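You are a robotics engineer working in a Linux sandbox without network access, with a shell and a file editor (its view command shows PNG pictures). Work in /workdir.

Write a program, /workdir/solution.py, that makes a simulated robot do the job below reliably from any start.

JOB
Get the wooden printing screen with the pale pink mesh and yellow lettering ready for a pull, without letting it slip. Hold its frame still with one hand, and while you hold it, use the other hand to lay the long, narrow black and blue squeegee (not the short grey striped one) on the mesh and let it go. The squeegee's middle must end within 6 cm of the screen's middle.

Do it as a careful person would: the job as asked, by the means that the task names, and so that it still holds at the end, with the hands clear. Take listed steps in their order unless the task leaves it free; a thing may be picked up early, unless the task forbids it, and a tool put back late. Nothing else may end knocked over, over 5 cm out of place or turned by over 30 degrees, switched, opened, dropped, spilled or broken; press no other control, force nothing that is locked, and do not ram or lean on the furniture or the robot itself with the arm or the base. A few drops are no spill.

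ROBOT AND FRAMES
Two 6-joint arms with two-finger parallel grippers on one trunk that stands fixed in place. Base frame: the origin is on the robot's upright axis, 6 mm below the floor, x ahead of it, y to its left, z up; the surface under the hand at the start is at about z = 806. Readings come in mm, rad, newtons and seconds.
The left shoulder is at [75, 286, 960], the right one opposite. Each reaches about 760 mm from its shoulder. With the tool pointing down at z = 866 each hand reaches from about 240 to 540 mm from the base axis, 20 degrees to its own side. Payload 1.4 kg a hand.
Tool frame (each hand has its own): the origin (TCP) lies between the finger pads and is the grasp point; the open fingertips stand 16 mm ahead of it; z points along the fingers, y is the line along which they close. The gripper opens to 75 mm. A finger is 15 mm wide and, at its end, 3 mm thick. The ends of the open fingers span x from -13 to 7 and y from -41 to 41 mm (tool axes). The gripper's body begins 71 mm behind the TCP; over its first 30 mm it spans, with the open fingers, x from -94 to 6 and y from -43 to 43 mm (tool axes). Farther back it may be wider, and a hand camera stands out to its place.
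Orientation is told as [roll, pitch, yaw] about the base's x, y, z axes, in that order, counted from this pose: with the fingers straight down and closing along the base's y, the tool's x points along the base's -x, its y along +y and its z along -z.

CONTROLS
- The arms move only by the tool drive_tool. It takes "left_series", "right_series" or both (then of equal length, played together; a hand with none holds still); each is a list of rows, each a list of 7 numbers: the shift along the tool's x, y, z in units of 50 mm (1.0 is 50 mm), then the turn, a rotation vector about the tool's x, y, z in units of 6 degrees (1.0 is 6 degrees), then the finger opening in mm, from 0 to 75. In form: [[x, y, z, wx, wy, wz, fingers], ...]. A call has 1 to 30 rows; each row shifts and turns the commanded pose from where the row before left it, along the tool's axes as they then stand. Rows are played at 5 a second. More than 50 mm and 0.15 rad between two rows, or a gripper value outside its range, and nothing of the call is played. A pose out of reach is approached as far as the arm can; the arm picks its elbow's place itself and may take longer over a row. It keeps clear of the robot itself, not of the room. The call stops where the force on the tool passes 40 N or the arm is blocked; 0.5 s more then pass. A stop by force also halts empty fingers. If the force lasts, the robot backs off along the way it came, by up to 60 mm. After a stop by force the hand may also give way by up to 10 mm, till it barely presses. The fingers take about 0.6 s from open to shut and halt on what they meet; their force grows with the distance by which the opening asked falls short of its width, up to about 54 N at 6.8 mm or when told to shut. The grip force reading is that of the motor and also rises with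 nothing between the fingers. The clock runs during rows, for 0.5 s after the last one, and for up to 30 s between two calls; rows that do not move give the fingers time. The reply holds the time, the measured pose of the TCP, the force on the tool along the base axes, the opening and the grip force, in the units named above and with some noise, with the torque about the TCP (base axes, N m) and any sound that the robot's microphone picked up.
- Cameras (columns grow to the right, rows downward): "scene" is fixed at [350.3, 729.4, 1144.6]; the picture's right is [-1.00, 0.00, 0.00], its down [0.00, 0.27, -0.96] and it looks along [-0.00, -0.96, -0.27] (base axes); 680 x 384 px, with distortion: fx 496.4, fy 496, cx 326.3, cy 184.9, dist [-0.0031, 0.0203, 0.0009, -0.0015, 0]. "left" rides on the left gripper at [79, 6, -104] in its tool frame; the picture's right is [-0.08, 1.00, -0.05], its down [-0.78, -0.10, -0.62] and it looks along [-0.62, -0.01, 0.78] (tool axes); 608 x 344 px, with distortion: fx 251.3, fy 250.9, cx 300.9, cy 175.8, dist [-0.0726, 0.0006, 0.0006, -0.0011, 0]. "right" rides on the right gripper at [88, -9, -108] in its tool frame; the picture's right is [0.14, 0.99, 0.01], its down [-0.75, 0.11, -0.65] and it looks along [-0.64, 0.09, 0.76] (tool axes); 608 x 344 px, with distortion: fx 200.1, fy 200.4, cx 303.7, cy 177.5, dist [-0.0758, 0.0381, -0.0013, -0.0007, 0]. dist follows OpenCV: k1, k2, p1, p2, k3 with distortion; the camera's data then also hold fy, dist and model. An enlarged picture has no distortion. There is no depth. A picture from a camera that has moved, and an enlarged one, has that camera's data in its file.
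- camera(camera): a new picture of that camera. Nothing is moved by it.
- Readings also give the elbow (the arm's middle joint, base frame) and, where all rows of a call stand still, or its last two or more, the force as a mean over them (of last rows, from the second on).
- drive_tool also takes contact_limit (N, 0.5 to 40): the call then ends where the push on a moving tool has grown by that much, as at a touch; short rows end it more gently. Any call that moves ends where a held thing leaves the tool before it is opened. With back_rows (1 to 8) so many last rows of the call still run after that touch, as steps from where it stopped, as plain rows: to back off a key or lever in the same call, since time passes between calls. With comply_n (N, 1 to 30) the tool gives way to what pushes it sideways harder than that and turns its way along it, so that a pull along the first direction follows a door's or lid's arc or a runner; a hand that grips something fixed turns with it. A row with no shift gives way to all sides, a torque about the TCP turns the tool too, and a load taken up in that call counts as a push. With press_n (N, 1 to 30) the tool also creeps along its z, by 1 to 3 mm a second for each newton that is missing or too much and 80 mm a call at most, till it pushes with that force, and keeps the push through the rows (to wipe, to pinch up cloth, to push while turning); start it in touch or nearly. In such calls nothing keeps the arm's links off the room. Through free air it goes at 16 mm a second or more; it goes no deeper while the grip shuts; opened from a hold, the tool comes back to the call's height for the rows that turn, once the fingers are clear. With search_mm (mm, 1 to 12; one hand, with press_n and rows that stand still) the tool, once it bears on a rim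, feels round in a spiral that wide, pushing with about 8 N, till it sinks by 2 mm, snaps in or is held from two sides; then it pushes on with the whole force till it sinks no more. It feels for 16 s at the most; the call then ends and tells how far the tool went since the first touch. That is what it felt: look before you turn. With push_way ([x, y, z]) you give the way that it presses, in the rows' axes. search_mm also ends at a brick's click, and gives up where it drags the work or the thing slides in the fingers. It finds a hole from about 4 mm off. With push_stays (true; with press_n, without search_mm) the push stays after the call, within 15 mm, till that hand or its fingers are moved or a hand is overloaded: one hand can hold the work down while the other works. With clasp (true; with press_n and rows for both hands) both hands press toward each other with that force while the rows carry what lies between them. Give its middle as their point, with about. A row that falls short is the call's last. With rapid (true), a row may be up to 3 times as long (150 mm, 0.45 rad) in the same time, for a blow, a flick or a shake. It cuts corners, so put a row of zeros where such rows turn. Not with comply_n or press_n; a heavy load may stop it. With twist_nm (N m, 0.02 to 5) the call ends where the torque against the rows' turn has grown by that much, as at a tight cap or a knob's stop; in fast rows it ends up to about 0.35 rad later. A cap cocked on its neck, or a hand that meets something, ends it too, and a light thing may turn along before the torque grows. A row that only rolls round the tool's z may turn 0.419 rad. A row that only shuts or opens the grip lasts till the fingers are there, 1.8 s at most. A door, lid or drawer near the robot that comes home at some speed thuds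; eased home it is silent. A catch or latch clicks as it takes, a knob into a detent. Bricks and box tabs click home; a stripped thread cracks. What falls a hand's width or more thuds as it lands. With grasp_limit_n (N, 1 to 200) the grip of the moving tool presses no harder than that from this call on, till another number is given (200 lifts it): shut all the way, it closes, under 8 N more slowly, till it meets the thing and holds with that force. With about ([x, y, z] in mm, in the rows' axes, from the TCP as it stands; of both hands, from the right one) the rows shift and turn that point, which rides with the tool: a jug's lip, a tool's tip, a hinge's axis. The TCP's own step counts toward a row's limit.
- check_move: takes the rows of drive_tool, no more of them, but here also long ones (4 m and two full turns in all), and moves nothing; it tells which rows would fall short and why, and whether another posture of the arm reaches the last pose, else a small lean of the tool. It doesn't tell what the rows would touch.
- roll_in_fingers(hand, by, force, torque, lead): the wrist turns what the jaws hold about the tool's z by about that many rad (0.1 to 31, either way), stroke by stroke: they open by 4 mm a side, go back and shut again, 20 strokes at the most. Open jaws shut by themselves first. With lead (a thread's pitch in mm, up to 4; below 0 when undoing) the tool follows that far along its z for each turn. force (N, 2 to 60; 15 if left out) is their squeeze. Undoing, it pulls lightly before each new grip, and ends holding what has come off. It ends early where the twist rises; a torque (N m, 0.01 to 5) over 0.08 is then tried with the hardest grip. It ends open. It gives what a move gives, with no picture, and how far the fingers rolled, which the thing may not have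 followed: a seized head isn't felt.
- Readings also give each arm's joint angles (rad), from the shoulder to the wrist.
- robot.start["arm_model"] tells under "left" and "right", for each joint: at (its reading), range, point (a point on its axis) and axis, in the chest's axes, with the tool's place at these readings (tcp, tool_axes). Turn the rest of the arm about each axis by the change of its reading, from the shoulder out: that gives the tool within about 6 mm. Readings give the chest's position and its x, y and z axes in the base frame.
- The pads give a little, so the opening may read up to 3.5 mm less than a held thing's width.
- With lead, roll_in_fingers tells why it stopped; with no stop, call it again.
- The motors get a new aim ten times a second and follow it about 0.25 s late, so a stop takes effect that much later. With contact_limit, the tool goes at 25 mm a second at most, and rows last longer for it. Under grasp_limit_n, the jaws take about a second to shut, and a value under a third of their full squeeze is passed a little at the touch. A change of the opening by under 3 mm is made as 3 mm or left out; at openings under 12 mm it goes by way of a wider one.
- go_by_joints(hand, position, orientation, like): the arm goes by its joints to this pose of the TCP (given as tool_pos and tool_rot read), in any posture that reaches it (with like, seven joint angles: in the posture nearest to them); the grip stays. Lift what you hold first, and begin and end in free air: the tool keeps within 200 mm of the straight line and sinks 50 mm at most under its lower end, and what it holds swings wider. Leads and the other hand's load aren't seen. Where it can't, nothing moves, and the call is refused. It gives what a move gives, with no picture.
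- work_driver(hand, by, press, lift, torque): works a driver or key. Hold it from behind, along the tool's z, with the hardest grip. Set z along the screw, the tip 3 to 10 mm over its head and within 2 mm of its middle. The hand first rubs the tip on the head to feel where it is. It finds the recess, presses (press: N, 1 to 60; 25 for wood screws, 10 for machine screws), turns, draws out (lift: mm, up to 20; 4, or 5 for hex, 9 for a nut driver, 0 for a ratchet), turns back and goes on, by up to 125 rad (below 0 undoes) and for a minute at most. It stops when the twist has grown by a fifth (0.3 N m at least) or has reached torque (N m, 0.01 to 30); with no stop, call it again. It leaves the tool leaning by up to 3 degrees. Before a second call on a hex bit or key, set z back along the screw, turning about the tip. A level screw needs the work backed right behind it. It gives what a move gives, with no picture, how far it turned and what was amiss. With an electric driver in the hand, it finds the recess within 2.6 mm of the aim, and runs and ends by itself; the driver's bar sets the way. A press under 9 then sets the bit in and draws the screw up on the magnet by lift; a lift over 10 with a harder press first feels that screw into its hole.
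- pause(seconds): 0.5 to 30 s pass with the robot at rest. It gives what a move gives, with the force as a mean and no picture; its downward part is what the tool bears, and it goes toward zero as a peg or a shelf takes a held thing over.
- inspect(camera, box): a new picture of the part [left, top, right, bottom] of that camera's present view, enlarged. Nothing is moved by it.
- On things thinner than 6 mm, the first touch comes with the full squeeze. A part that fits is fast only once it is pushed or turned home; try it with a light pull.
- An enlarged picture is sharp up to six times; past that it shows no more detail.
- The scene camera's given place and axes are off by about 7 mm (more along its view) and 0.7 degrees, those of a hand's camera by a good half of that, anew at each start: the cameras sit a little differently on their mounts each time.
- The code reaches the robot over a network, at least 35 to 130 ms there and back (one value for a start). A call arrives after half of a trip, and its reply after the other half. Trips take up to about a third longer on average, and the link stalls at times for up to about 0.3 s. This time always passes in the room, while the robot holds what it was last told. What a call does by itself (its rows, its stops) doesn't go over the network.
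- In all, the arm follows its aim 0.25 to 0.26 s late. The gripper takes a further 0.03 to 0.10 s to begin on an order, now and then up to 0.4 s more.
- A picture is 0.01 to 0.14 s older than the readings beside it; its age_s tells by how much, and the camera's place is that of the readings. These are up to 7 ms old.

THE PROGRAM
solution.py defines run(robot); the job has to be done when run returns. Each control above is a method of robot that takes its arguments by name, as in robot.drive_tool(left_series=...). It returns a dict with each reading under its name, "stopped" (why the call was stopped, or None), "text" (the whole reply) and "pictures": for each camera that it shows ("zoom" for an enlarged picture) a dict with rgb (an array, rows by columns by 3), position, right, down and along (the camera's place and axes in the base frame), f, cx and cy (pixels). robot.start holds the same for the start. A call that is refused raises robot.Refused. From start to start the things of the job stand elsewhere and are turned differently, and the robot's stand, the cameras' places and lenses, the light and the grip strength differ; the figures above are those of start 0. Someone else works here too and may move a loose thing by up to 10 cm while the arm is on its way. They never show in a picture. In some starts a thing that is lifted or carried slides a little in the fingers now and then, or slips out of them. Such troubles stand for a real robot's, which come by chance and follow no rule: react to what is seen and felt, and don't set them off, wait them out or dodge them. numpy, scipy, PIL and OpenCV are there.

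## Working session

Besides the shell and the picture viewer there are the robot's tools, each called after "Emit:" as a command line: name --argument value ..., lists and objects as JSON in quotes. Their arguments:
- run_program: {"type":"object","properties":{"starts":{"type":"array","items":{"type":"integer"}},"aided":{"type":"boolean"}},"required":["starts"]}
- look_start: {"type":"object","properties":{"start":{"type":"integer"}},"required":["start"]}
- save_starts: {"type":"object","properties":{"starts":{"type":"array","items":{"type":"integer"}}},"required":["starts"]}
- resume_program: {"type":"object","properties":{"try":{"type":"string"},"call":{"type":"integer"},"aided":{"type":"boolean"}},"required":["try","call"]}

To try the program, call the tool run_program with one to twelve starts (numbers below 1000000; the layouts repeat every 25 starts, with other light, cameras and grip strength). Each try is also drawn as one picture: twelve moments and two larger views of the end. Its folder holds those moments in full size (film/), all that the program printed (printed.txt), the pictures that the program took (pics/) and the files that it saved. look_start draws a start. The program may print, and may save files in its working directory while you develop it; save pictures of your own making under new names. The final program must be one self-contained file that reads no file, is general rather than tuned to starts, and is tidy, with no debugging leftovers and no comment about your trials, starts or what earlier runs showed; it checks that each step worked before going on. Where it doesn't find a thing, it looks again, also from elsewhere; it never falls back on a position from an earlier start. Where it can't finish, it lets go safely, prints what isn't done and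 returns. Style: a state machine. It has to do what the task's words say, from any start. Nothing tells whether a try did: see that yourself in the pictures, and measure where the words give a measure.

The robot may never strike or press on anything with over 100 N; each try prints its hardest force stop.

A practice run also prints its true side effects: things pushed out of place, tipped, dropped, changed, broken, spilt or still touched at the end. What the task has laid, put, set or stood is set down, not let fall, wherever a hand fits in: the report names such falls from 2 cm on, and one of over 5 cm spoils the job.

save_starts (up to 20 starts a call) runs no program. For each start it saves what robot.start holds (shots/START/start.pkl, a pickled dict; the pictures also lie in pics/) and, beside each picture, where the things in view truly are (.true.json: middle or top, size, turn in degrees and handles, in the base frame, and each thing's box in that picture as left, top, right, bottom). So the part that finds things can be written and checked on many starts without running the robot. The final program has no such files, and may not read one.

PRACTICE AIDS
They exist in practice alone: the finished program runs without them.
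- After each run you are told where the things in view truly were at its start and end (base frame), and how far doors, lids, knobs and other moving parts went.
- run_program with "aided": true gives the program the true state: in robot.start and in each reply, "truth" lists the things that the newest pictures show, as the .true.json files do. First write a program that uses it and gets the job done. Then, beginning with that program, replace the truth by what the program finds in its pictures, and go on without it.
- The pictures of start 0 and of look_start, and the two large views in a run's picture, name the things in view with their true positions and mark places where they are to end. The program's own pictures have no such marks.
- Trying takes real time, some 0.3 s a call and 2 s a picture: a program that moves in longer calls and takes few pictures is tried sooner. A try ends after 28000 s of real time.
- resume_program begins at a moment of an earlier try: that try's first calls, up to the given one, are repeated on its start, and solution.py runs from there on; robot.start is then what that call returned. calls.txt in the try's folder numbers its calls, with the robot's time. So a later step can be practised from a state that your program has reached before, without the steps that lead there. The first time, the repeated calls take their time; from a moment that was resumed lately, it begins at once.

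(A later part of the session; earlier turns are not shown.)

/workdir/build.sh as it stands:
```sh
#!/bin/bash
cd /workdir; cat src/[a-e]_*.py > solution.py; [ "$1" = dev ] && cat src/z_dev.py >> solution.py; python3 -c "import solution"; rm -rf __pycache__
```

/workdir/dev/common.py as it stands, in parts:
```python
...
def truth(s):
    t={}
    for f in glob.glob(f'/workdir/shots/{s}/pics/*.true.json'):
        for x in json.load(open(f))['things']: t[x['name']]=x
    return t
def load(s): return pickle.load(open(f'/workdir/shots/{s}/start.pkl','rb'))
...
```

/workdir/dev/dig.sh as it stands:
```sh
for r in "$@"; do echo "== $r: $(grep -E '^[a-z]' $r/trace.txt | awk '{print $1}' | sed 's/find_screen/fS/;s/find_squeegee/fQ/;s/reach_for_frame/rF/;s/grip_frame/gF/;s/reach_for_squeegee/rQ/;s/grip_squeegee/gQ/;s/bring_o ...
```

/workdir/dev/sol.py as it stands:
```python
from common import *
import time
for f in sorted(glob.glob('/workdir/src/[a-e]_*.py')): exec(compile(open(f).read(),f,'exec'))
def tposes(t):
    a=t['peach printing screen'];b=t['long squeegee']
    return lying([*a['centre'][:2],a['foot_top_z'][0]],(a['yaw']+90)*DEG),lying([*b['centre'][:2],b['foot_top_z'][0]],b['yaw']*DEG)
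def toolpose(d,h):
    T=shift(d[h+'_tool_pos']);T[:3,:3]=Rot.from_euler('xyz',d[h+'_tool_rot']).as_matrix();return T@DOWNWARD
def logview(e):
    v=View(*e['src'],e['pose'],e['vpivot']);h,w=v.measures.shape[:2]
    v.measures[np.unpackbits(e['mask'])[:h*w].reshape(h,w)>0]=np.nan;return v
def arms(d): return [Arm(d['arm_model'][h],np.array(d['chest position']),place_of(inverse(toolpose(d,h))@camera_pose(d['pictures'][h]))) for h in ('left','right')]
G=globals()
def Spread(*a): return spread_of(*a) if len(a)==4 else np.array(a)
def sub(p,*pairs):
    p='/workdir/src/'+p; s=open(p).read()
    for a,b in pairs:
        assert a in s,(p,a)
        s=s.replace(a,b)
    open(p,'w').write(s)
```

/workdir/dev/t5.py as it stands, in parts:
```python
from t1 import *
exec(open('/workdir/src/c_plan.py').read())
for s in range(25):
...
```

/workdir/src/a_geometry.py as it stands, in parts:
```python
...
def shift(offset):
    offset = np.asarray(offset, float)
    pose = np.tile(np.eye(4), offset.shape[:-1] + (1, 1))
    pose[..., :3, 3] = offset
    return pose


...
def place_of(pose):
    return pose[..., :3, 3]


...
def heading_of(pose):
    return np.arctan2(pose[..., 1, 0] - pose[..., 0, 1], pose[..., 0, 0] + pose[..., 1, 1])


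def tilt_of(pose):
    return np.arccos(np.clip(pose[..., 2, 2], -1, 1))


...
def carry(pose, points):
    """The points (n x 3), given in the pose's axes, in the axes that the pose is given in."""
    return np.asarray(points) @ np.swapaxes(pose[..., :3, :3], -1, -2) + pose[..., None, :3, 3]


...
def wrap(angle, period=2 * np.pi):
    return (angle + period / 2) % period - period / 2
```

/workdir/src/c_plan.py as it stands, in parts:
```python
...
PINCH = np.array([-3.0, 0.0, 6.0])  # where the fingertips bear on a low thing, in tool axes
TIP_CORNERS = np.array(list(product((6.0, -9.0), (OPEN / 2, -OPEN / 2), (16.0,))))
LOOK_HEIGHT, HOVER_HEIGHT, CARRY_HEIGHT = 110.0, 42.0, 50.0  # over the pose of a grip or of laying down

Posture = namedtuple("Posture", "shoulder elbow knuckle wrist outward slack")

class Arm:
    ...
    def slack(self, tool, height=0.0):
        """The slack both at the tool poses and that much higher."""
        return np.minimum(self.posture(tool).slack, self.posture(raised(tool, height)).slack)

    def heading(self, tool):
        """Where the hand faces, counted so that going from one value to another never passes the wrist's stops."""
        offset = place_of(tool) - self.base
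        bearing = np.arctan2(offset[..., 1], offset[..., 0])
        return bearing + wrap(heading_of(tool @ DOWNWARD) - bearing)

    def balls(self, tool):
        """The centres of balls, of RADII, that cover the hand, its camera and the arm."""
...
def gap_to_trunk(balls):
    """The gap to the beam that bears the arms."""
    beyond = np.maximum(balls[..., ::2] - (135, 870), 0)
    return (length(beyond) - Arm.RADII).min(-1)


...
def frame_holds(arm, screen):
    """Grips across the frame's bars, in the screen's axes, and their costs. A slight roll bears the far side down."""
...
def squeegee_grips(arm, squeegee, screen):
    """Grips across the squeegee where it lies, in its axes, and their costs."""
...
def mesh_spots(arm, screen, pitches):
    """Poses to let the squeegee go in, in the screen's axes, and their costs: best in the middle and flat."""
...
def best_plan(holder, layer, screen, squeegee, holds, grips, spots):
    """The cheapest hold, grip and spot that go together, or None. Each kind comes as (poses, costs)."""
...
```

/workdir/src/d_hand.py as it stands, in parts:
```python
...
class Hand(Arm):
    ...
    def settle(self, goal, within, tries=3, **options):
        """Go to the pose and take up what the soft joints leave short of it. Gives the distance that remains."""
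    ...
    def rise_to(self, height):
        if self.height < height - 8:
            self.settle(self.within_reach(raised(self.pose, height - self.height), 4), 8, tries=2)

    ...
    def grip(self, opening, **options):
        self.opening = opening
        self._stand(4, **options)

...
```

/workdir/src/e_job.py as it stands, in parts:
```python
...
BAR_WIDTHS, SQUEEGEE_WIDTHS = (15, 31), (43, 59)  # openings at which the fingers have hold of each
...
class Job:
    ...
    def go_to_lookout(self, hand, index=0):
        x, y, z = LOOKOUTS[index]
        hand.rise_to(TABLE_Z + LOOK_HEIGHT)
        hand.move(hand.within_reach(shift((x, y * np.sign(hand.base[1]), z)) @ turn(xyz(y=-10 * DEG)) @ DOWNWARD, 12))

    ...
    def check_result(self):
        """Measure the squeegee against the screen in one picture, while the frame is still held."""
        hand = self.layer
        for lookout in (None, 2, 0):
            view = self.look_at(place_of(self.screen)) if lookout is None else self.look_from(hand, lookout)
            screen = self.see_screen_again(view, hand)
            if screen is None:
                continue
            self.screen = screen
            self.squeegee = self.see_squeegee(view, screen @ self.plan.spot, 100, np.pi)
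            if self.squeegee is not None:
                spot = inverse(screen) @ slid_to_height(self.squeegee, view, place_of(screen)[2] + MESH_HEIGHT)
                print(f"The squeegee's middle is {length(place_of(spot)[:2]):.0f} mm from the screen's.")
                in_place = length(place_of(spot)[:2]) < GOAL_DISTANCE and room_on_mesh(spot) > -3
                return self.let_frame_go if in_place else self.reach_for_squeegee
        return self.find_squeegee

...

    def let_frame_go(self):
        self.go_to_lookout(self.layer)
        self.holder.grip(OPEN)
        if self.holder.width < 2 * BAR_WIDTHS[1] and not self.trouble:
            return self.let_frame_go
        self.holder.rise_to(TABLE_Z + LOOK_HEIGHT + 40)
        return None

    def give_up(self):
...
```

View /workdir/runs/019_start469/film.png

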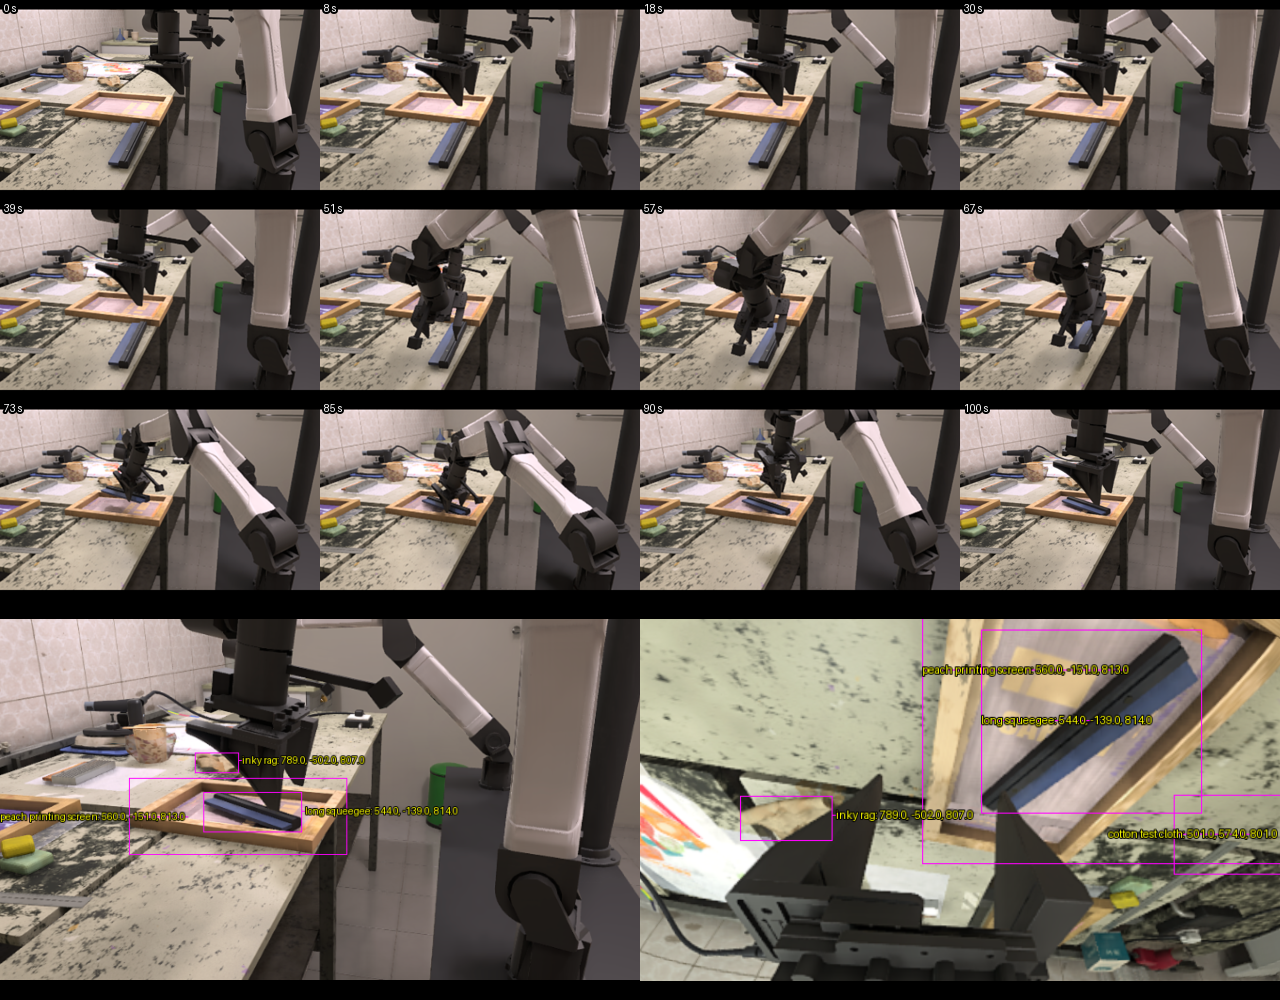

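```bash
cd /workdir/dev && export OMP_NUM_THREADS=1 && grep -n "TRUNK_FRONT" ../src/*.py; cat > plans.py <<'E'
from sol import *
for s in range(25):
    d=load(s);L,R=arms(d);S,Q=tposes(truth(s))
    p=best_plan(R,L,S,Q,frame_holds(R,S),squeegee_grips(L,Q,S),mesh_spots(L,S,[0]))
    T=S@p.spot@p.grip
    print(s,f"hold {place_of(p.hold)[:2].round()} h{R.heading(S@p.hold)/DEG:.0f}| grip s{carry(p.grip,[PINCH])[0,0]:.0f} l{-np.arcsin(p.grip[2,0])/DEG:.0f} | off {place_of(p.spot)[:2].round()} skew {wrap(heading_of(p.spot),np.pi)/DEG:.0f} roll {tilt_of(p.spot)/DEG:.0f} slack {L.slack(T,45):.0f}")
E
python3 plans.py > /tmp/p0.txt
cat > ed.py <<'E'
from sol import *
sub('c_plan.py',
('''LOOK_HEIGHT, HOVER_HEIGHT, CARRY_HEIGHT = 110.0, 42.0, 50.0  # over the pose of a grip or of laying down
''','''LOOK_HEIGHT, HOVER_HEIGHT, CARRY_HEIGHT = 110.0, 42.0, 50.0  # over the pose of a grip or of laying down
TRUNK_FRONT, TRUNK_TOP = 158.0, 865.0  # x and z of the beam that bears the arms
'''),
('''    """The gap to the beam that bears the arms."""
    beyond = np.maximum(balls[..., ::2] - (135, 870), 0)
''','''    beyond = np.maximum(balls[..., ::2] - (TRUNK_FRONT, TRUNK_TOP), 0)
'''))
sub('e_job.py',
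('''                return self.let_frame_go if in_place else self.reach_for_squeegee
''','''                return self.ease_frame_off_trunk if in_place else self.reach_for_squeegee
'''),
('''    def let_frame_go(self):
        self.go_to_lookout(self.layer)
        self.holder.grip(OPEN)
        if self.holder.width < 2 * BAR_WIDTHS[1] and not self.trouble:
            return self.let_frame_go
        self.holder.rise_to(TABLE_Z + LOOK_HEIGHT + 40)
        return None
''','''    def ease_frame_off_trunk(self):
        """A frame that overhangs the table right up to the robot is not to be left touching it."""
        if carry(self.screen, xyz(*FRAME_OUTER.T))[:, 0].min() < TRUNK_FRONT + 9:
            self.holder.settle(shift(xyz(3.5)) @ self.holder.pose, 2.5)
        return self.let_frame_go

    def let_frame_go(self):
        self.go_to_lookout(self.layer)
        self.holder.grip(OPEN)
        if self.holder.width > 2 * BAR_WIDTHS[1]:
            self.holder.rise_to(TABLE_Z + LOOK_HEIGHT + 40)
        hands_clear = min(self.holder.height, self.layer.height) > TABLE_Z + LOOK_HEIGHT - 20
        return None if hands_clear or self.trouble else self.let_frame_go
'''))
E
python3 ed.py; python3 plans.py > /tmp/p1.txt; diff /tmp/p0.txt /tmp/p1.txt; cat /tmp/p1.txt; cd .. && ./build.sh dev
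```

```text
10c10
< 9 hold [173. -72.] h8| grip s0 l22 | off [0. 0.] skew 18 roll 0 slack 100
---
> 9 hold [173. -72.] h8| grip s15 l12 | off [0. 0.] skew 18 roll 0 slack 72
25c25
< 24 hold [122. 122.] h5| grip s0 l22 | off [ -1. -14.] skew -18 roll 5 slack 30
---
> 24 hold [-47. 122.] h5| grip s0 l32 | off [ -1. -14.] skew -18 roll 0 slack 49
0 hold [173. -66.] h-96| grip s15 l22 | off [-2. 14.] skew -9 roll 0 slack 35
1 hold [-46. 122.] h-6| grip s-15 l32 | off [  3. -14.] skew -18 roll 0 slack 26
2 hold [-172.   70.] h39| grip s0 l22 | off [0. 0.] skew 18 roll 0 slack 77
3 hold [121. 122.] h26| grip s45 l32 | off [  4. -14.] skew -27 roll 15 slack 15
4 hold [-75. 122.] h-12| grip s0 l32 | off [  3. -14.] skew -9 roll 0 slack 38
5 hold [173. -66.] h-102| grip s0 l32 | off [-3. 14.] skew -9 roll 0 slack 40
6 hold [-172.   70.] h-17| grip s-30 l32 | off [13.  4.] skew 27 roll 5 slack 15
7 hold [122. 122.] h3| grip s0 l12 | off [ -6. -12.] skew 0 roll 0 slack 35
8 hold [-19. 122.] h-18| grip s30 l32 | off [  6. -13.] skew -18 roll 0 slack 34
9 hold [173. -72.] h8| grip s15 l12 | off [0. 0.] skew 18 roll 0 slack 72
10 hold [-172.   70.] h3| grip s-15 l32 | off [14.  0.] skew 27 roll 0 slack 33
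11 hold [-173.  -42.] h-64| grip s45 l32 | off [-5. 13.] skew -27 roll 10 slack 21
12 hold [-172.   71.] h5| grip s0 l32 | off [0. 0.] skew 18 roll 0 slack 37
13 hold [173. -66.] h-99| grip s0 l32 | off [-2. 14.] skew -9 roll 0 slack 28
14 hold [ 101. -120.] h-14| grip s15 l22 | off [-4. 14.] skew -9 roll 0 slack 29
15 hold [173. -73.] h7| grip s-60 l32 | off [-25. -12.] skew 18 roll 0 slack 12
16 hold [ -38. -114.] h-31| grip s60 l32 | off [-17.  22.] skew -18 roll 0 slack 12
17 hold [ 107. -120.] h95| grip s-60 l32 | off [-24. -15.] skew 18 roll 5 slack 11
18 hold [-19. 122.] h-4| grip s-30 l32 | off [  3. -14.] skew -18 roll 0 slack 31
19 hold [ 38. 122.] h2| grip s-60 l32 | off [ 10. -10.] skew -27 roll 5 slack 16
20 hold [ -38. -114.] h12| grip s45 l32 | off [-7. 12.] skew -27 roll 5 slack 15
21 hold [173. -73.] h25| grip s-45 l32 | off [-13.  -5.] skew 18 roll 0 slack 16
22 hold [-173.  -42.] h-63| grip s-45 l32 | off [-4. 13.] skew -27 roll 15 slack 9
23 hold [173. -73.] h8| grip s30 l32 | off [-12.  -7.] skew 18 roll 0 slack 22
24 hold [-47. 122.] h5| grip s0 l32 | off [ -1. -14.] skew -18 roll 0 slack 49
```

Emit:
run_program --starts '[502,527,552,577,509,534,524,505]' --aided true

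```text
start 502: the program ran to its end; ended at 106 s after 54 calls; force stops 0; side effects: none; picture: runs/023_start502/film.png
truly, at the start (base frame, mm): peach printing screen middle [384.0, -58.0, 807.0], turned 40.0 degrees; long squeegee middle [334.0, 354.0, 805.0], turned -81.0 degrees; inky rag middle [614.0, -426.0, 801.0], its own corners [[639.0, -404.0, 795.0], [708.0, -465.0, 795.0], [653.0, -471.0, 796.0], [563.0, -345.0, 796.0]], 55% lying open; sponge middle [669.0, 228.0, 804.0]; sponge middle [688.0, 220.0, 825.0]
truly, at the end (base frame, mm): peach printing screen middle [384.0, -57.0, 807.0], turned 40.0 degrees; long squeegee middle [382.0, -56.0, 808.0], turned -32.0 degrees; inky rag middle [614.0, -426.0, 801.0], its own corners [[639.0, -404.0, 795.0], [708.0, -465.0, 795.0], [653.0, -471.0, 796.0], [563.0, -345.0, 796.0]], 55% lying open; ink spatula middle [801.0, -411.0, 896.0], turned 18.0 degrees; sponge middle [669.0, 228.0, 804.0]; sponge middle [688.0, 220.0, 825.0]; ink tub middle [825.0, -423.0, 845.0], turned -90.0 degrees; inky plastic bag middle [824.0, -423.0, 828.0]
14 states; The squeegee's middle is 9 mm from the screen's. Done: the squeegee lies in the middle of the mesh and both hands are clear.

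start 527: the program ran to its end; ended at 102 s after 54 calls; force stops 0; side effects: none; picture: runs/023_start527/film.png
truly, at the start (base frame, mm): peach printing screen middle [384.0, -58.0, 807.0], turned 40.0 degrees; long squeegee middle [334.0, 354.0, 805.0], turned -81.0 degrees; inky rag middle [614.0, -426.0, 801.0], its own corners [[639.0, -404.0, 795.0], [708.0, -465.0, 795.0], [653.0, -471.0, 796.0], [563.0, -345.0, 796.0]], 55% lying open; sponge middle [669.0, 228.0, 804.0]; sponge middle [688.0, 220.0, 825.0]
truly, at the end (base frame, mm): peach printing screen middle [384.0, -58.0, 807.0], turned 40.0 degrees; long squeegee middle [379.0, -56.0, 808.0], turned -32.0 degrees; inky rag middle [614.0, -426.0, 801.0], its own corners [[639.0, -404.0, 795.0], [708.0, -465.0, 795.0], [653.0, -471.0, 796.0], [563.0, -345.0, 796.0]], 55% lying open; sponge middle [669.0, 228.0, 804.0]; ink spatula middle [801.0, -411.0, 896.0], turned 18.0 degrees; sponge middle [688.0, 220.0, 825.0]; ink tub middle [825.0, -423.0, 845.0], turned -90.0 degrees; inky plastic bag middle [824.0, -423.0, 828.0]
14 states; The squeegee's middle is 10 mm from the screen's. Done: the squeegee lies in the middle of the mesh and both hands are clear.

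start 552: the program ran to its end; ended at 122 s after 67 calls; force stops 0; side effects: none; picture: runs/023_start552/film.png
truly, at the start (base frame, mm): peach printing screen middle [384.0, -58.0, 807.0], turned 40.0 degrees; long squeegee middle [334.0, 354.0, 805.0], turned -81.0 degrees; sponge middle [669.0, 228.0, 804.0]; sponge middle [688.0, 220.0, 825.0]; inky rag middle [614.0, -426.0, 801.0], its own corners [[639.0, -404.0, 795.0], [708.0, -465.0, 795.0], [653.0, -471.0, 796.0], [563.0, -345.0, 796.0]], 55% lying open; steel ruler middle [728.0, 330.0, 795.0], turned -173.0 degrees
truly, at the end (base frame, mm): peach printing screen middle [384.0, -57.0, 807.0], turned 40.0 degrees; long squeegee middle [384.0, -58.0, 808.0], turned -32.0 degrees; inky rag middle [614.0, -426.0, 801.0], its own corners [[639.0, -404.0, 795.0], [708.0, -465.0, 795.0], [653.0, -471.0, 796.0], [563.0, -345.0, 796.0]], 55% lying open; sponge middle [669.0, 228.0, 804.0]; ink spatula middle [801.0, -411.0, 896.0], turned 18.0 degrees; sponge middle [688.0, 220.0, 825.0]; ink tub middle [825.0, -423.0, 845.0], turned -90.0 degrees; inky plastic bag middle [824.0, -423.0, 828.0]
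15 states; The squeegee's middle is 3 mm from the screen's. Done: the squeegee lies in the middle of the mesh and both hands are clear.

start 577: the program ran to its end; ended at 103 s after 56 calls; force stops 0; side effects: none; picture: runs/023_start577/film.png
truly, at the start (base frame, mm): peach printing screen middle [384.0, -58.0, 807.0], turned 40.0 degrees; long squeegee middle [334.0, 354.0, 805.0], turned -81.0 degrees; inky rag middle [614.0, -426.0, 801.0], its own corners [[639.0, -404.0, 795.0], [708.0, -465.0, 795.0], [653.0, -471.0, 796.0], [563.0, -345.0, 796.0]], 55% lying open; sponge middle [669.0, 228.0, 804.0]; sponge middle [688.0, 220.0, 825.0]
truly, at the end (base frame, mm): peach printing screen middle [384.0, -57.0, 807.0], turned 40.0 degrees; long squeegee middle [380.0, -56.0, 808.0], turned -32.0 degrees; inky rag middle [614.0, -426.0, 801.0], its own corners [[639.0, -404.0, 795.0], [708.0, -465.0, 795.0], [653.0, -471.0, 796.0], [563.0, -345.0, 796.0]], 55% lying open; sponge middle [669.0, 228.0, 804.0]; ink spatula middle [801.0, -411.0, 896.0], turned 18.0 degrees; sponge middle [688.0, 220.0, 825.0]; ink tub middle [825.0, -423.0, 845.0], turned -90.0 degrees; inky plastic bag middle [824.0, -423.0, 828.0]
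14 states; The squeegee's middle is 13 mm from the screen's. Done: the squeegee lies in the middle of the mesh and both hands are clear.

start 509: the program ran to its end; ended at 125 s after 68 calls; force stops 0; side effects: none; picture: runs/023_start509/film.png
truly, at the start (base frame, mm): peach printing screen middle [316.0, -80.0, 812.0], turned -172.0 degrees; long squeegee middle [332.0, 422.0, 811.0], turned -174.0 degrees; sponge middle [638.0, 321.0, 810.0]
truly, at the end (base frame, mm): peach printing screen middle [316.0, -79.0, 812.0], turned -172.0 degrees; long squeegee middle [313.0, -78.0, 813.0], turned 116.0 degrees; sponge middle [638.0, 321.0, 810.0]; sponge middle [658.0, 315.0, 830.0]; inky rag middle [636.0, -335.0, 806.0], its own corners [[659.0, -311.0, 800.0], [733.0, -366.0, 800.0], [678.0, -376.0, 801.0], [579.0, -258.0, 801.0]], 55% lying open
17 states; The squeegee's middle is 2 mm from the screen's. Done: the squeegee lies in the middle of the mesh and both hands are clear.

start 534: the program ran to its end; ended at 105 s after 57 calls; force stops 0; side effects: none; picture: runs/023_start534/film.png
truly, at the start (base frame, mm): peach printing screen middle [316.0, -80.0, 812.0], turned -172.0 degrees; long squeegee middle [332.0, 422.0, 811.0], turned -174.0 degrees; sponge middle [638.0, 321.0, 810.0]; sponge middle [658.0, 315.0, 830.0]
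truly, at the end (base frame, mm): peach printing screen middle [316.0, -77.0, 812.0], turned -173.0 degrees; long squeegee middle [314.0, -79.0, 813.0], turned 116.0 degrees; sponge middle [638.0, 321.0, 810.0]; sponge middle [658.0, 315.0, 830.0]; inky rag middle [636.0, -335.0, 806.0], its own corners [[659.0, -311.0, 800.0], [733.0, -366.0, 800.0], [678.0, -376.0, 801.0], [579.0, -258.0, 801.0]], 55% lying open
15 states; The squeegee's middle is 2 mm from the screen's. Done: the squeegee lies in the middle of the mesh and both hands are clear.

start 524: the program ran to its end; ended at 106 s after 55 calls; force stops 0; side effects: none; picture: runs/023_start524/film.png
truly, at the start (base frame, mm): peach printing screen middle [392.0, -136.0, 803.0], turned 95.0 degrees; long squeegee middle [477.0, 161.0, 802.0], turned 84.0 degrees; inky rag middle [649.0, -378.0, 797.0], its own corners [[672.0, -355.0, 791.0], [745.0, -411.0, 791.0], [690.0, -420.0, 792.0], [593.0, -300.0, 792.0]], 55% lying open
truly, at the end (base frame, mm): peach printing screen middle [392.0, -137.0, 803.0], turned 95.0 degrees; long squeegee middle [388.0, -123.0, 804.0], turned 167.0 degrees; inky rag middle [649.0, -378.0, 797.0], its own corners [[672.0, -355.0, 791.0], [745.0, -411.0, 791.0], [690.0, -420.0, 792.0], [593.0, -300.0, 792.0]], 55% lying open; sponge middle [662.0, 278.0, 801.0]; ink spatula middle [835.0, -352.0, 893.0], turned 22.0 degrees; sponge middle [683.0, 271.0, 821.0]; ink tub middle [859.0, -362.0, 841.0], turned -87.0 degrees; inky plastic bag middle [859.0, -362.0, 824.0]
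15 states; The squeegee's middle is 15 mm from the screen's. Done: the squeegee lies in the middle of the mesh and both hands are clear.

start 505: the program ran to its end; ended at 100 s after 50 calls; force stops 0; side effects: none; picture: runs/023_start505/film.png
truly, at the start (base frame, mm): peach printing screen middle [379.0, -159.0, 822.0], turned -102.0 degrees; long squeegee middle [384.0, 147.0, 820.0], turned 33.0 degrees
truly, at the end (base frame, mm): peach printing screen middle [378.0, -159.0, 822.0], turned -102.0 degrees; long squeegee middle [379.0, -149.0, 823.0], turned -13.0 degrees; inky rag middle [621.0, -451.0, 816.0], its own corners [[648.0, -432.0, 810.0], [712.0, -497.0, 810.0], [657.0, -499.0, 811.0], [577.0, -366.0, 811.0]], 55% lying open; blank transfer sheet middle [901.0, -291.0, 809.0], its own corners [[764.0, -184.0, 810.0], [748.0, -373.0, 809.0], [1037.0, -398.0, 809.0], [1053.0, -208.0, 809.0]], 100% lying open; clear tape scrap middle [900.0, -125.0, 810.0], its own corners [[843.0, -104.0, 809.0], [842.0, -144.0, 809.0], [957.0, -146.0, 811.0], [958.0, -106.0, 811.0]], 100% lying open; grey squeegee middle [950.0, -292.0, 820.0], turned -95.0 degrees; sponge middle [725.0, 197.0, 819.0]; sponge middle [745.0, 187.0, 839.0]
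14 states; The squeegee's middle is 6 mm from the screen's. Done: the squeegee lies in the middle of the mesh and both hands are clear.
```

```bash
cd /workdir && sh dev/dig.sh runs/023_*; for r in runs/023_*; do echo "== $r"; sed -n '/^check_result/,/^let_frame/p' $r/trace.txt | grep -v "mv l" | cut -c1-150; done; grep -n "TRUE peach" -B2 runs/023_start534/trace.txt | head -20
```

```text
== runs/023_start502: fS fQ rF gF rQ gQ lift B B D O C ease_frame_off_trunk E 
== runs/023_start505: fS fQ rF gF rQ gQ lift B B D O C ease_frame_off_trunk E 
== runs/023_start509: fS fQ rF gF rQ rQ gQ lift B B B B D O C ease_frame_off_trunk E 
== runs/023_start524: fS fQ rF gF rQ gQ lift B B B D O C ease_frame_off_trunk E 
== runs/023_start527: fS fQ rF gF rQ gQ lift B B D O C ease_frame_off_trunk E 
== runs/023_start534: fS fQ rF gF rQ gQ lift B B B D O C ease_frame_off_trunk E 
== runs/023_start552: fS fQ rF gF rQ rQ gQ lift B B D O C ease_frame_off_trunk E 
== runs/023_start577: fS fQ rF gF rQ gQ lift B B D O C ease_frame_off_trunk E 
== runs/023_start502
check_result #45 t90 w 74.8 26.9
  L15 left S sup 0.85 n 76 err [ 2.  -2.4 -1.2] -2.0 truetilt 0 tilt [ 0.2 -0.2] t1.8
  L16 left Q sup 0.98 n 60 err [ 1.3 -2.8 -6.3] -1.9 truetilt 0 tilt [0.2 1.1] t0.9
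The squeegee's middle is 9 mm from the screen's.
ease_frame_off_trunk #48 t93 w 74.8 26.7
    mv r [3.5 0.  0. ] err [-3.4 -0.1  0. ] [-0.1  0.3 -0.1] F [-5.5, -2.5, 0.7]
    mv r [3.4 0.1 0. ] err [-2.6 -0.2  0.4] [-0.   0.9 -0.1] F [2.4, -0.6, 0.6]
    mv r [ 2.6  0.2 -0.4] err [-2.6 -0.2  0.3] [-0.1  0.8 -0.1] F [-0.5, -0.7, 0.5]
let_frame_go #51 t98 w 74.8 26.7
== runs/023_start505
check_result #44 t86 w 74.8 26.6
  L15 left S sup 0.83 n 99 err [0.9 0.9 0.8] -0.0 truetilt 0 tilt [-0.1 -0.2] t1.8
  L16 left Q sup 0.96 n 56 err [  2.5 -14.6 -19. ] -1.3 truetilt 0 tilt [-1.3 -0.6] t0.7
The squeegee's middle is 6 mm from the screen's.
ease_frame_off_trunk #47 t90 w 74.8 26.6
let_frame_go #47 t90 w 74.8 26.6
== runs/023_start509
check_result #62 t112 w 74.8 26.5
  L23 left S sup 0.88 n 105 err [-12.6 -18.8   1.3] -2.4 truetilt 0 tilt [-0.1 -1. ] t2.1
  L24 left Q sup 0.98 n 64 err [ -7.1 -21.   -2.1] -2.7 truetilt 0 tilt [-0.1 -0.2] t1.0
The squeegee's middle is 2 mm from the screen's.
ease_frame_off_trunk #65 t115 w 74.8 26.5
let_frame_go #65 t115 w 74.8 26.5
== runs/023_start524
check_result #48 t91 w 74.9 26.5
  L17 left S sup 0.89 n 117 err [-2.2 -4.1  1.1] 1.1 truetilt 0 tilt [-0.1 -0. ] t2.2
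  L18 left Q sup 0.99 n 41 err [-0.6 -7.8 -4.2] 1.1 truetilt 0 tilt [-0.2  0.5] t1.1
The squeegee's middle is 15 mm from the screen's.
ease_frame_off_trunk #51 t94 w 74.9 26.5
let_frame_go #51 t94 w 74.9 26.5
== runs/023_start527
check_result #44 t85 w 74.8 26.5
  L15 left S sup 0.85 n 79 err [1.  1.4 1.3] -1.7 truetilt 0 tilt [ 0.9 -0.5] t1.9
  L16 left Q sup 0.98 n 64 err [ 1.9 -0.2 -6.2] -1.8 truetilt 0 tilt [0.4 0.4] t0.8
The squeegee's middle is 10 mm from the screen's.
ease_frame_off_trunk #47 t88 w 74.8 26.5
    mv r [3.5 0.  0. ] err [-3.1 -0.3  0.2] [-0.1  0.6 -0.3] F [-6.6, -2.0, 0.1]
    mv r [ 3.1  0.3 -0.2] err [-3.   0.1  0.1] [-0.1  0.6 -0.2] F [-3.8, -0.8, 1.7]
    mv r [ 3.  -0.1 -0.1] err [-2.6 -0.4  0.1] [ 0.1  0.7 -0.3] F [-5.9, -1.0, -0.3]
let_frame_go #50 t93 w 74.8 26.5
== runs/023_start534
check_result #51 t93 w 74.7 26.6
  L17 left S sup 0.89 n 109 err [-11.2 -18.3   2. ] -1.8 truetilt 0 tilt [-0.2 -0.6] t1.7
  L18 left Q sup 0.98 n 64 err [ -6.5 -20.9  -2.6] -2.9 truetilt 0 tilt [-0.2 -0. ] t0.8
The squeegee's middle is 2 mm from the screen's.
ease_frame_off_trunk #54 t95 w 74.7 26.6
let_frame_go #54 t95 w 74.7 26.6
== runs/023_start552
check_result #57 t106 w 74.7 26.3
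  L19 left S sup 0.90 n 64 err [1.1 0.  1.4] -1.8 truetilt 0 tilt [ 0.3 -0.2] t1.8
  L20 left Q sup 0.99 n 55 err [ 3.9 -2.4 -3.7] -2.2 truetilt 0 tilt [-0.1  0.1] t0.8
The squeegee's middle is 3 mm from the screen's.
ease_frame_off_trunk #60 t108 w 74.7 26.3
    mv r [3.5 0.  0. ] err [-3.2 -1.3  0. ] [ 0.   0.4 -0.2] F [-3.3, -1.0, -0.2]
    mv r [3.2 1.3 0. ] err [-3.1 -0.1  0.1] [-0.1  0.7 -0.1] F [-3.6, -1.8, 0.1]
  TRUE long  [384.0, -58.0, 808.0] -32.0 0 [797.0, 819.0]
    mv r [ 3.1  0.1 -0.1] err [-2.7  0.1  0.2] [-0.1  0.7 -0. ] F [3.8, 0.2, 1.2]
let_frame_go #63 t114 w 74.7 26.3
== runs/023_start577
check_result #46 t88 w 74.8 26.5
  L15 left S sup 0.78 n 80 err [ 2.9 -3.1 -1.7] -1.3 truetilt 0 tilt [ 0.  -0.2] t1.6
  L16 left Q sup 0.97 n 61 err [ 1.9 -3.3 -7.7] -1.0 truetilt 0 tilt [0.4 1.4] t0.8
The squeegee's middle is 13 mm from the screen's.
ease_frame_off_trunk #49 t91 w 74.8 26.5
    mv r [3.5 0.  0. ] err [-3.  -0.3  0.2] [ 0.1  0.4 -0.2] F [0.4, -0.6, 0.2]
    mv r [ 3.   0.3 -0.2] err [-2.9  0.1  0. ] [ 0.   0.5 -0.1] F [-5.7, -1.8, 1.7]
    mv r [ 2.9 -0.1  0. ] err [-2.5 -0.1  0.3] [-0.   0.7 -0.1] F [0.8, -0.1, 1.0]
let_frame_go #52 t96 w 74.8 26.5
15-grip_frame #13 t28 w 75.1 75.1
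16-  L5 right S sup 0.89 n 67 err [-6.7  4.7 -1.9] 1.5 truetilt 0 tilt [-0.1 -0.1] t1.8
17:  TRUE peach [316.0, -79.0, 812.0] -173.0 0 [800.0, 825.0]
--
20-reach_for_squeegee #17 t38 w 75.1 26.8
21-  PLAN hold [173. -72.] h10| grip s15 l12 h2->-62| off [0. 0.] skew 18 roll 0 room 39 slack 88
22:  TRUE peach [316.0, -78.0, 812.0] -173.0 0 [800.0, 825.0]
--
47-  L12 left S sup 0.94 n 40 err [-19.    2.    0.1] -1.7 truetilt 0 tilt [0.4 0.2] t1.9
48-  PLAN hold [173. -72.] h10| grip s14 l12 h3->-63| off [0. 0.] skew 18 roll 0 room 39 slack 80
49:  TRUE peach [316.0, -77.0, 812.0] -173.0 0 [800.0, 825.0]
```

```bash
cd /workdir && cat > solution.py <<'E'
import numpy as np
from scipy.spatial.transform import Rotation
def run(robot):
    r = robot.start
    R = Rotation.from_euler("xyz", r["right_tool_rot"]).as_matrix() @ np.diag([-1, 1, -1.])
    def rows(v, n, w): return [list(R.T @ np.array(v) / 50 / n) + [0, 0, 0, w]] * n
    goal = np.array(r["right_tool_pos"]) + (3.5, 0, 0)
    for _ in range(3):
        d = goal - r["right_tool_pos"]
        if np.linalg.norm(d) < 2.5: break
        r = robot.drive_tool(right_series=rows(d, 1, 0)); print(r["right_tool_pos"], r["right_contact_force"])
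    robot.drive_tool(right_series=rows((0, 0, 0), 4, 75))
    r = robot.drive_tool(right_series=rows((0, 0, 135), 8, 75)); print(r["right_tool_pos"])
E
```

```text
(no output)
```

Emit:
resume_program --try "020_start502" --call 75 --aided true

```text
start 502: the program ran to its end; ended at 154 s after 4 calls; force stops 0; side effects: none; picture: runs/024_start502/film.png
truly, at the start (base frame, mm): peach printing screen middle [384.0, -58.0, 807.0], turned 40.0 degrees; long squeegee middle [334.0, 354.0, 805.0], turned -81.0 degrees; inky rag middle [614.0, -426.0, 801.0], its own corners [[639.0, -404.0, 795.0], [708.0, -465.0, 795.0], [653.0, -471.0, 796.0], [563.0, -345.0, 796.0]], 55% lying open; sponge middle [669.0, 228.0, 804.0]; sponge middle [688.0, 220.0, 825.0]
truly, at the end (base frame, mm): peach printing screen middle [383.0, -57.0, 807.0], turned 40.0 degrees; long squeegee middle [389.0, -41.0, 808.0], turned -41.0 degrees; inky rag middle [614.0, -426.0, 801.0], its own corners [[639.0, -404.0, 795.0], [708.0, -465.0, 795.0], [653.0, -471.0, 796.0], [563.0, -345.0, 796.0]], 55% lying open; ink spatula middle [801.0, -411.0, 896.0], turned 18.0 degrees; sponge middle [669.0, 228.0, 804.0]; sponge middle [688.0, 220.0, 825.0]; ink tub middle [825.0, -423.0, 845.0], turned -90.0 degrees; inky plastic bag middle [824.0, -423.0, 828.0]
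[440.9, -234.6, 818.9] [-6.2, -1.6, -0.2]
[441.6, -234.7, 818.9] [-6.7, -1.4, 1.4]
[448.1, -233.5, 947.6]
```

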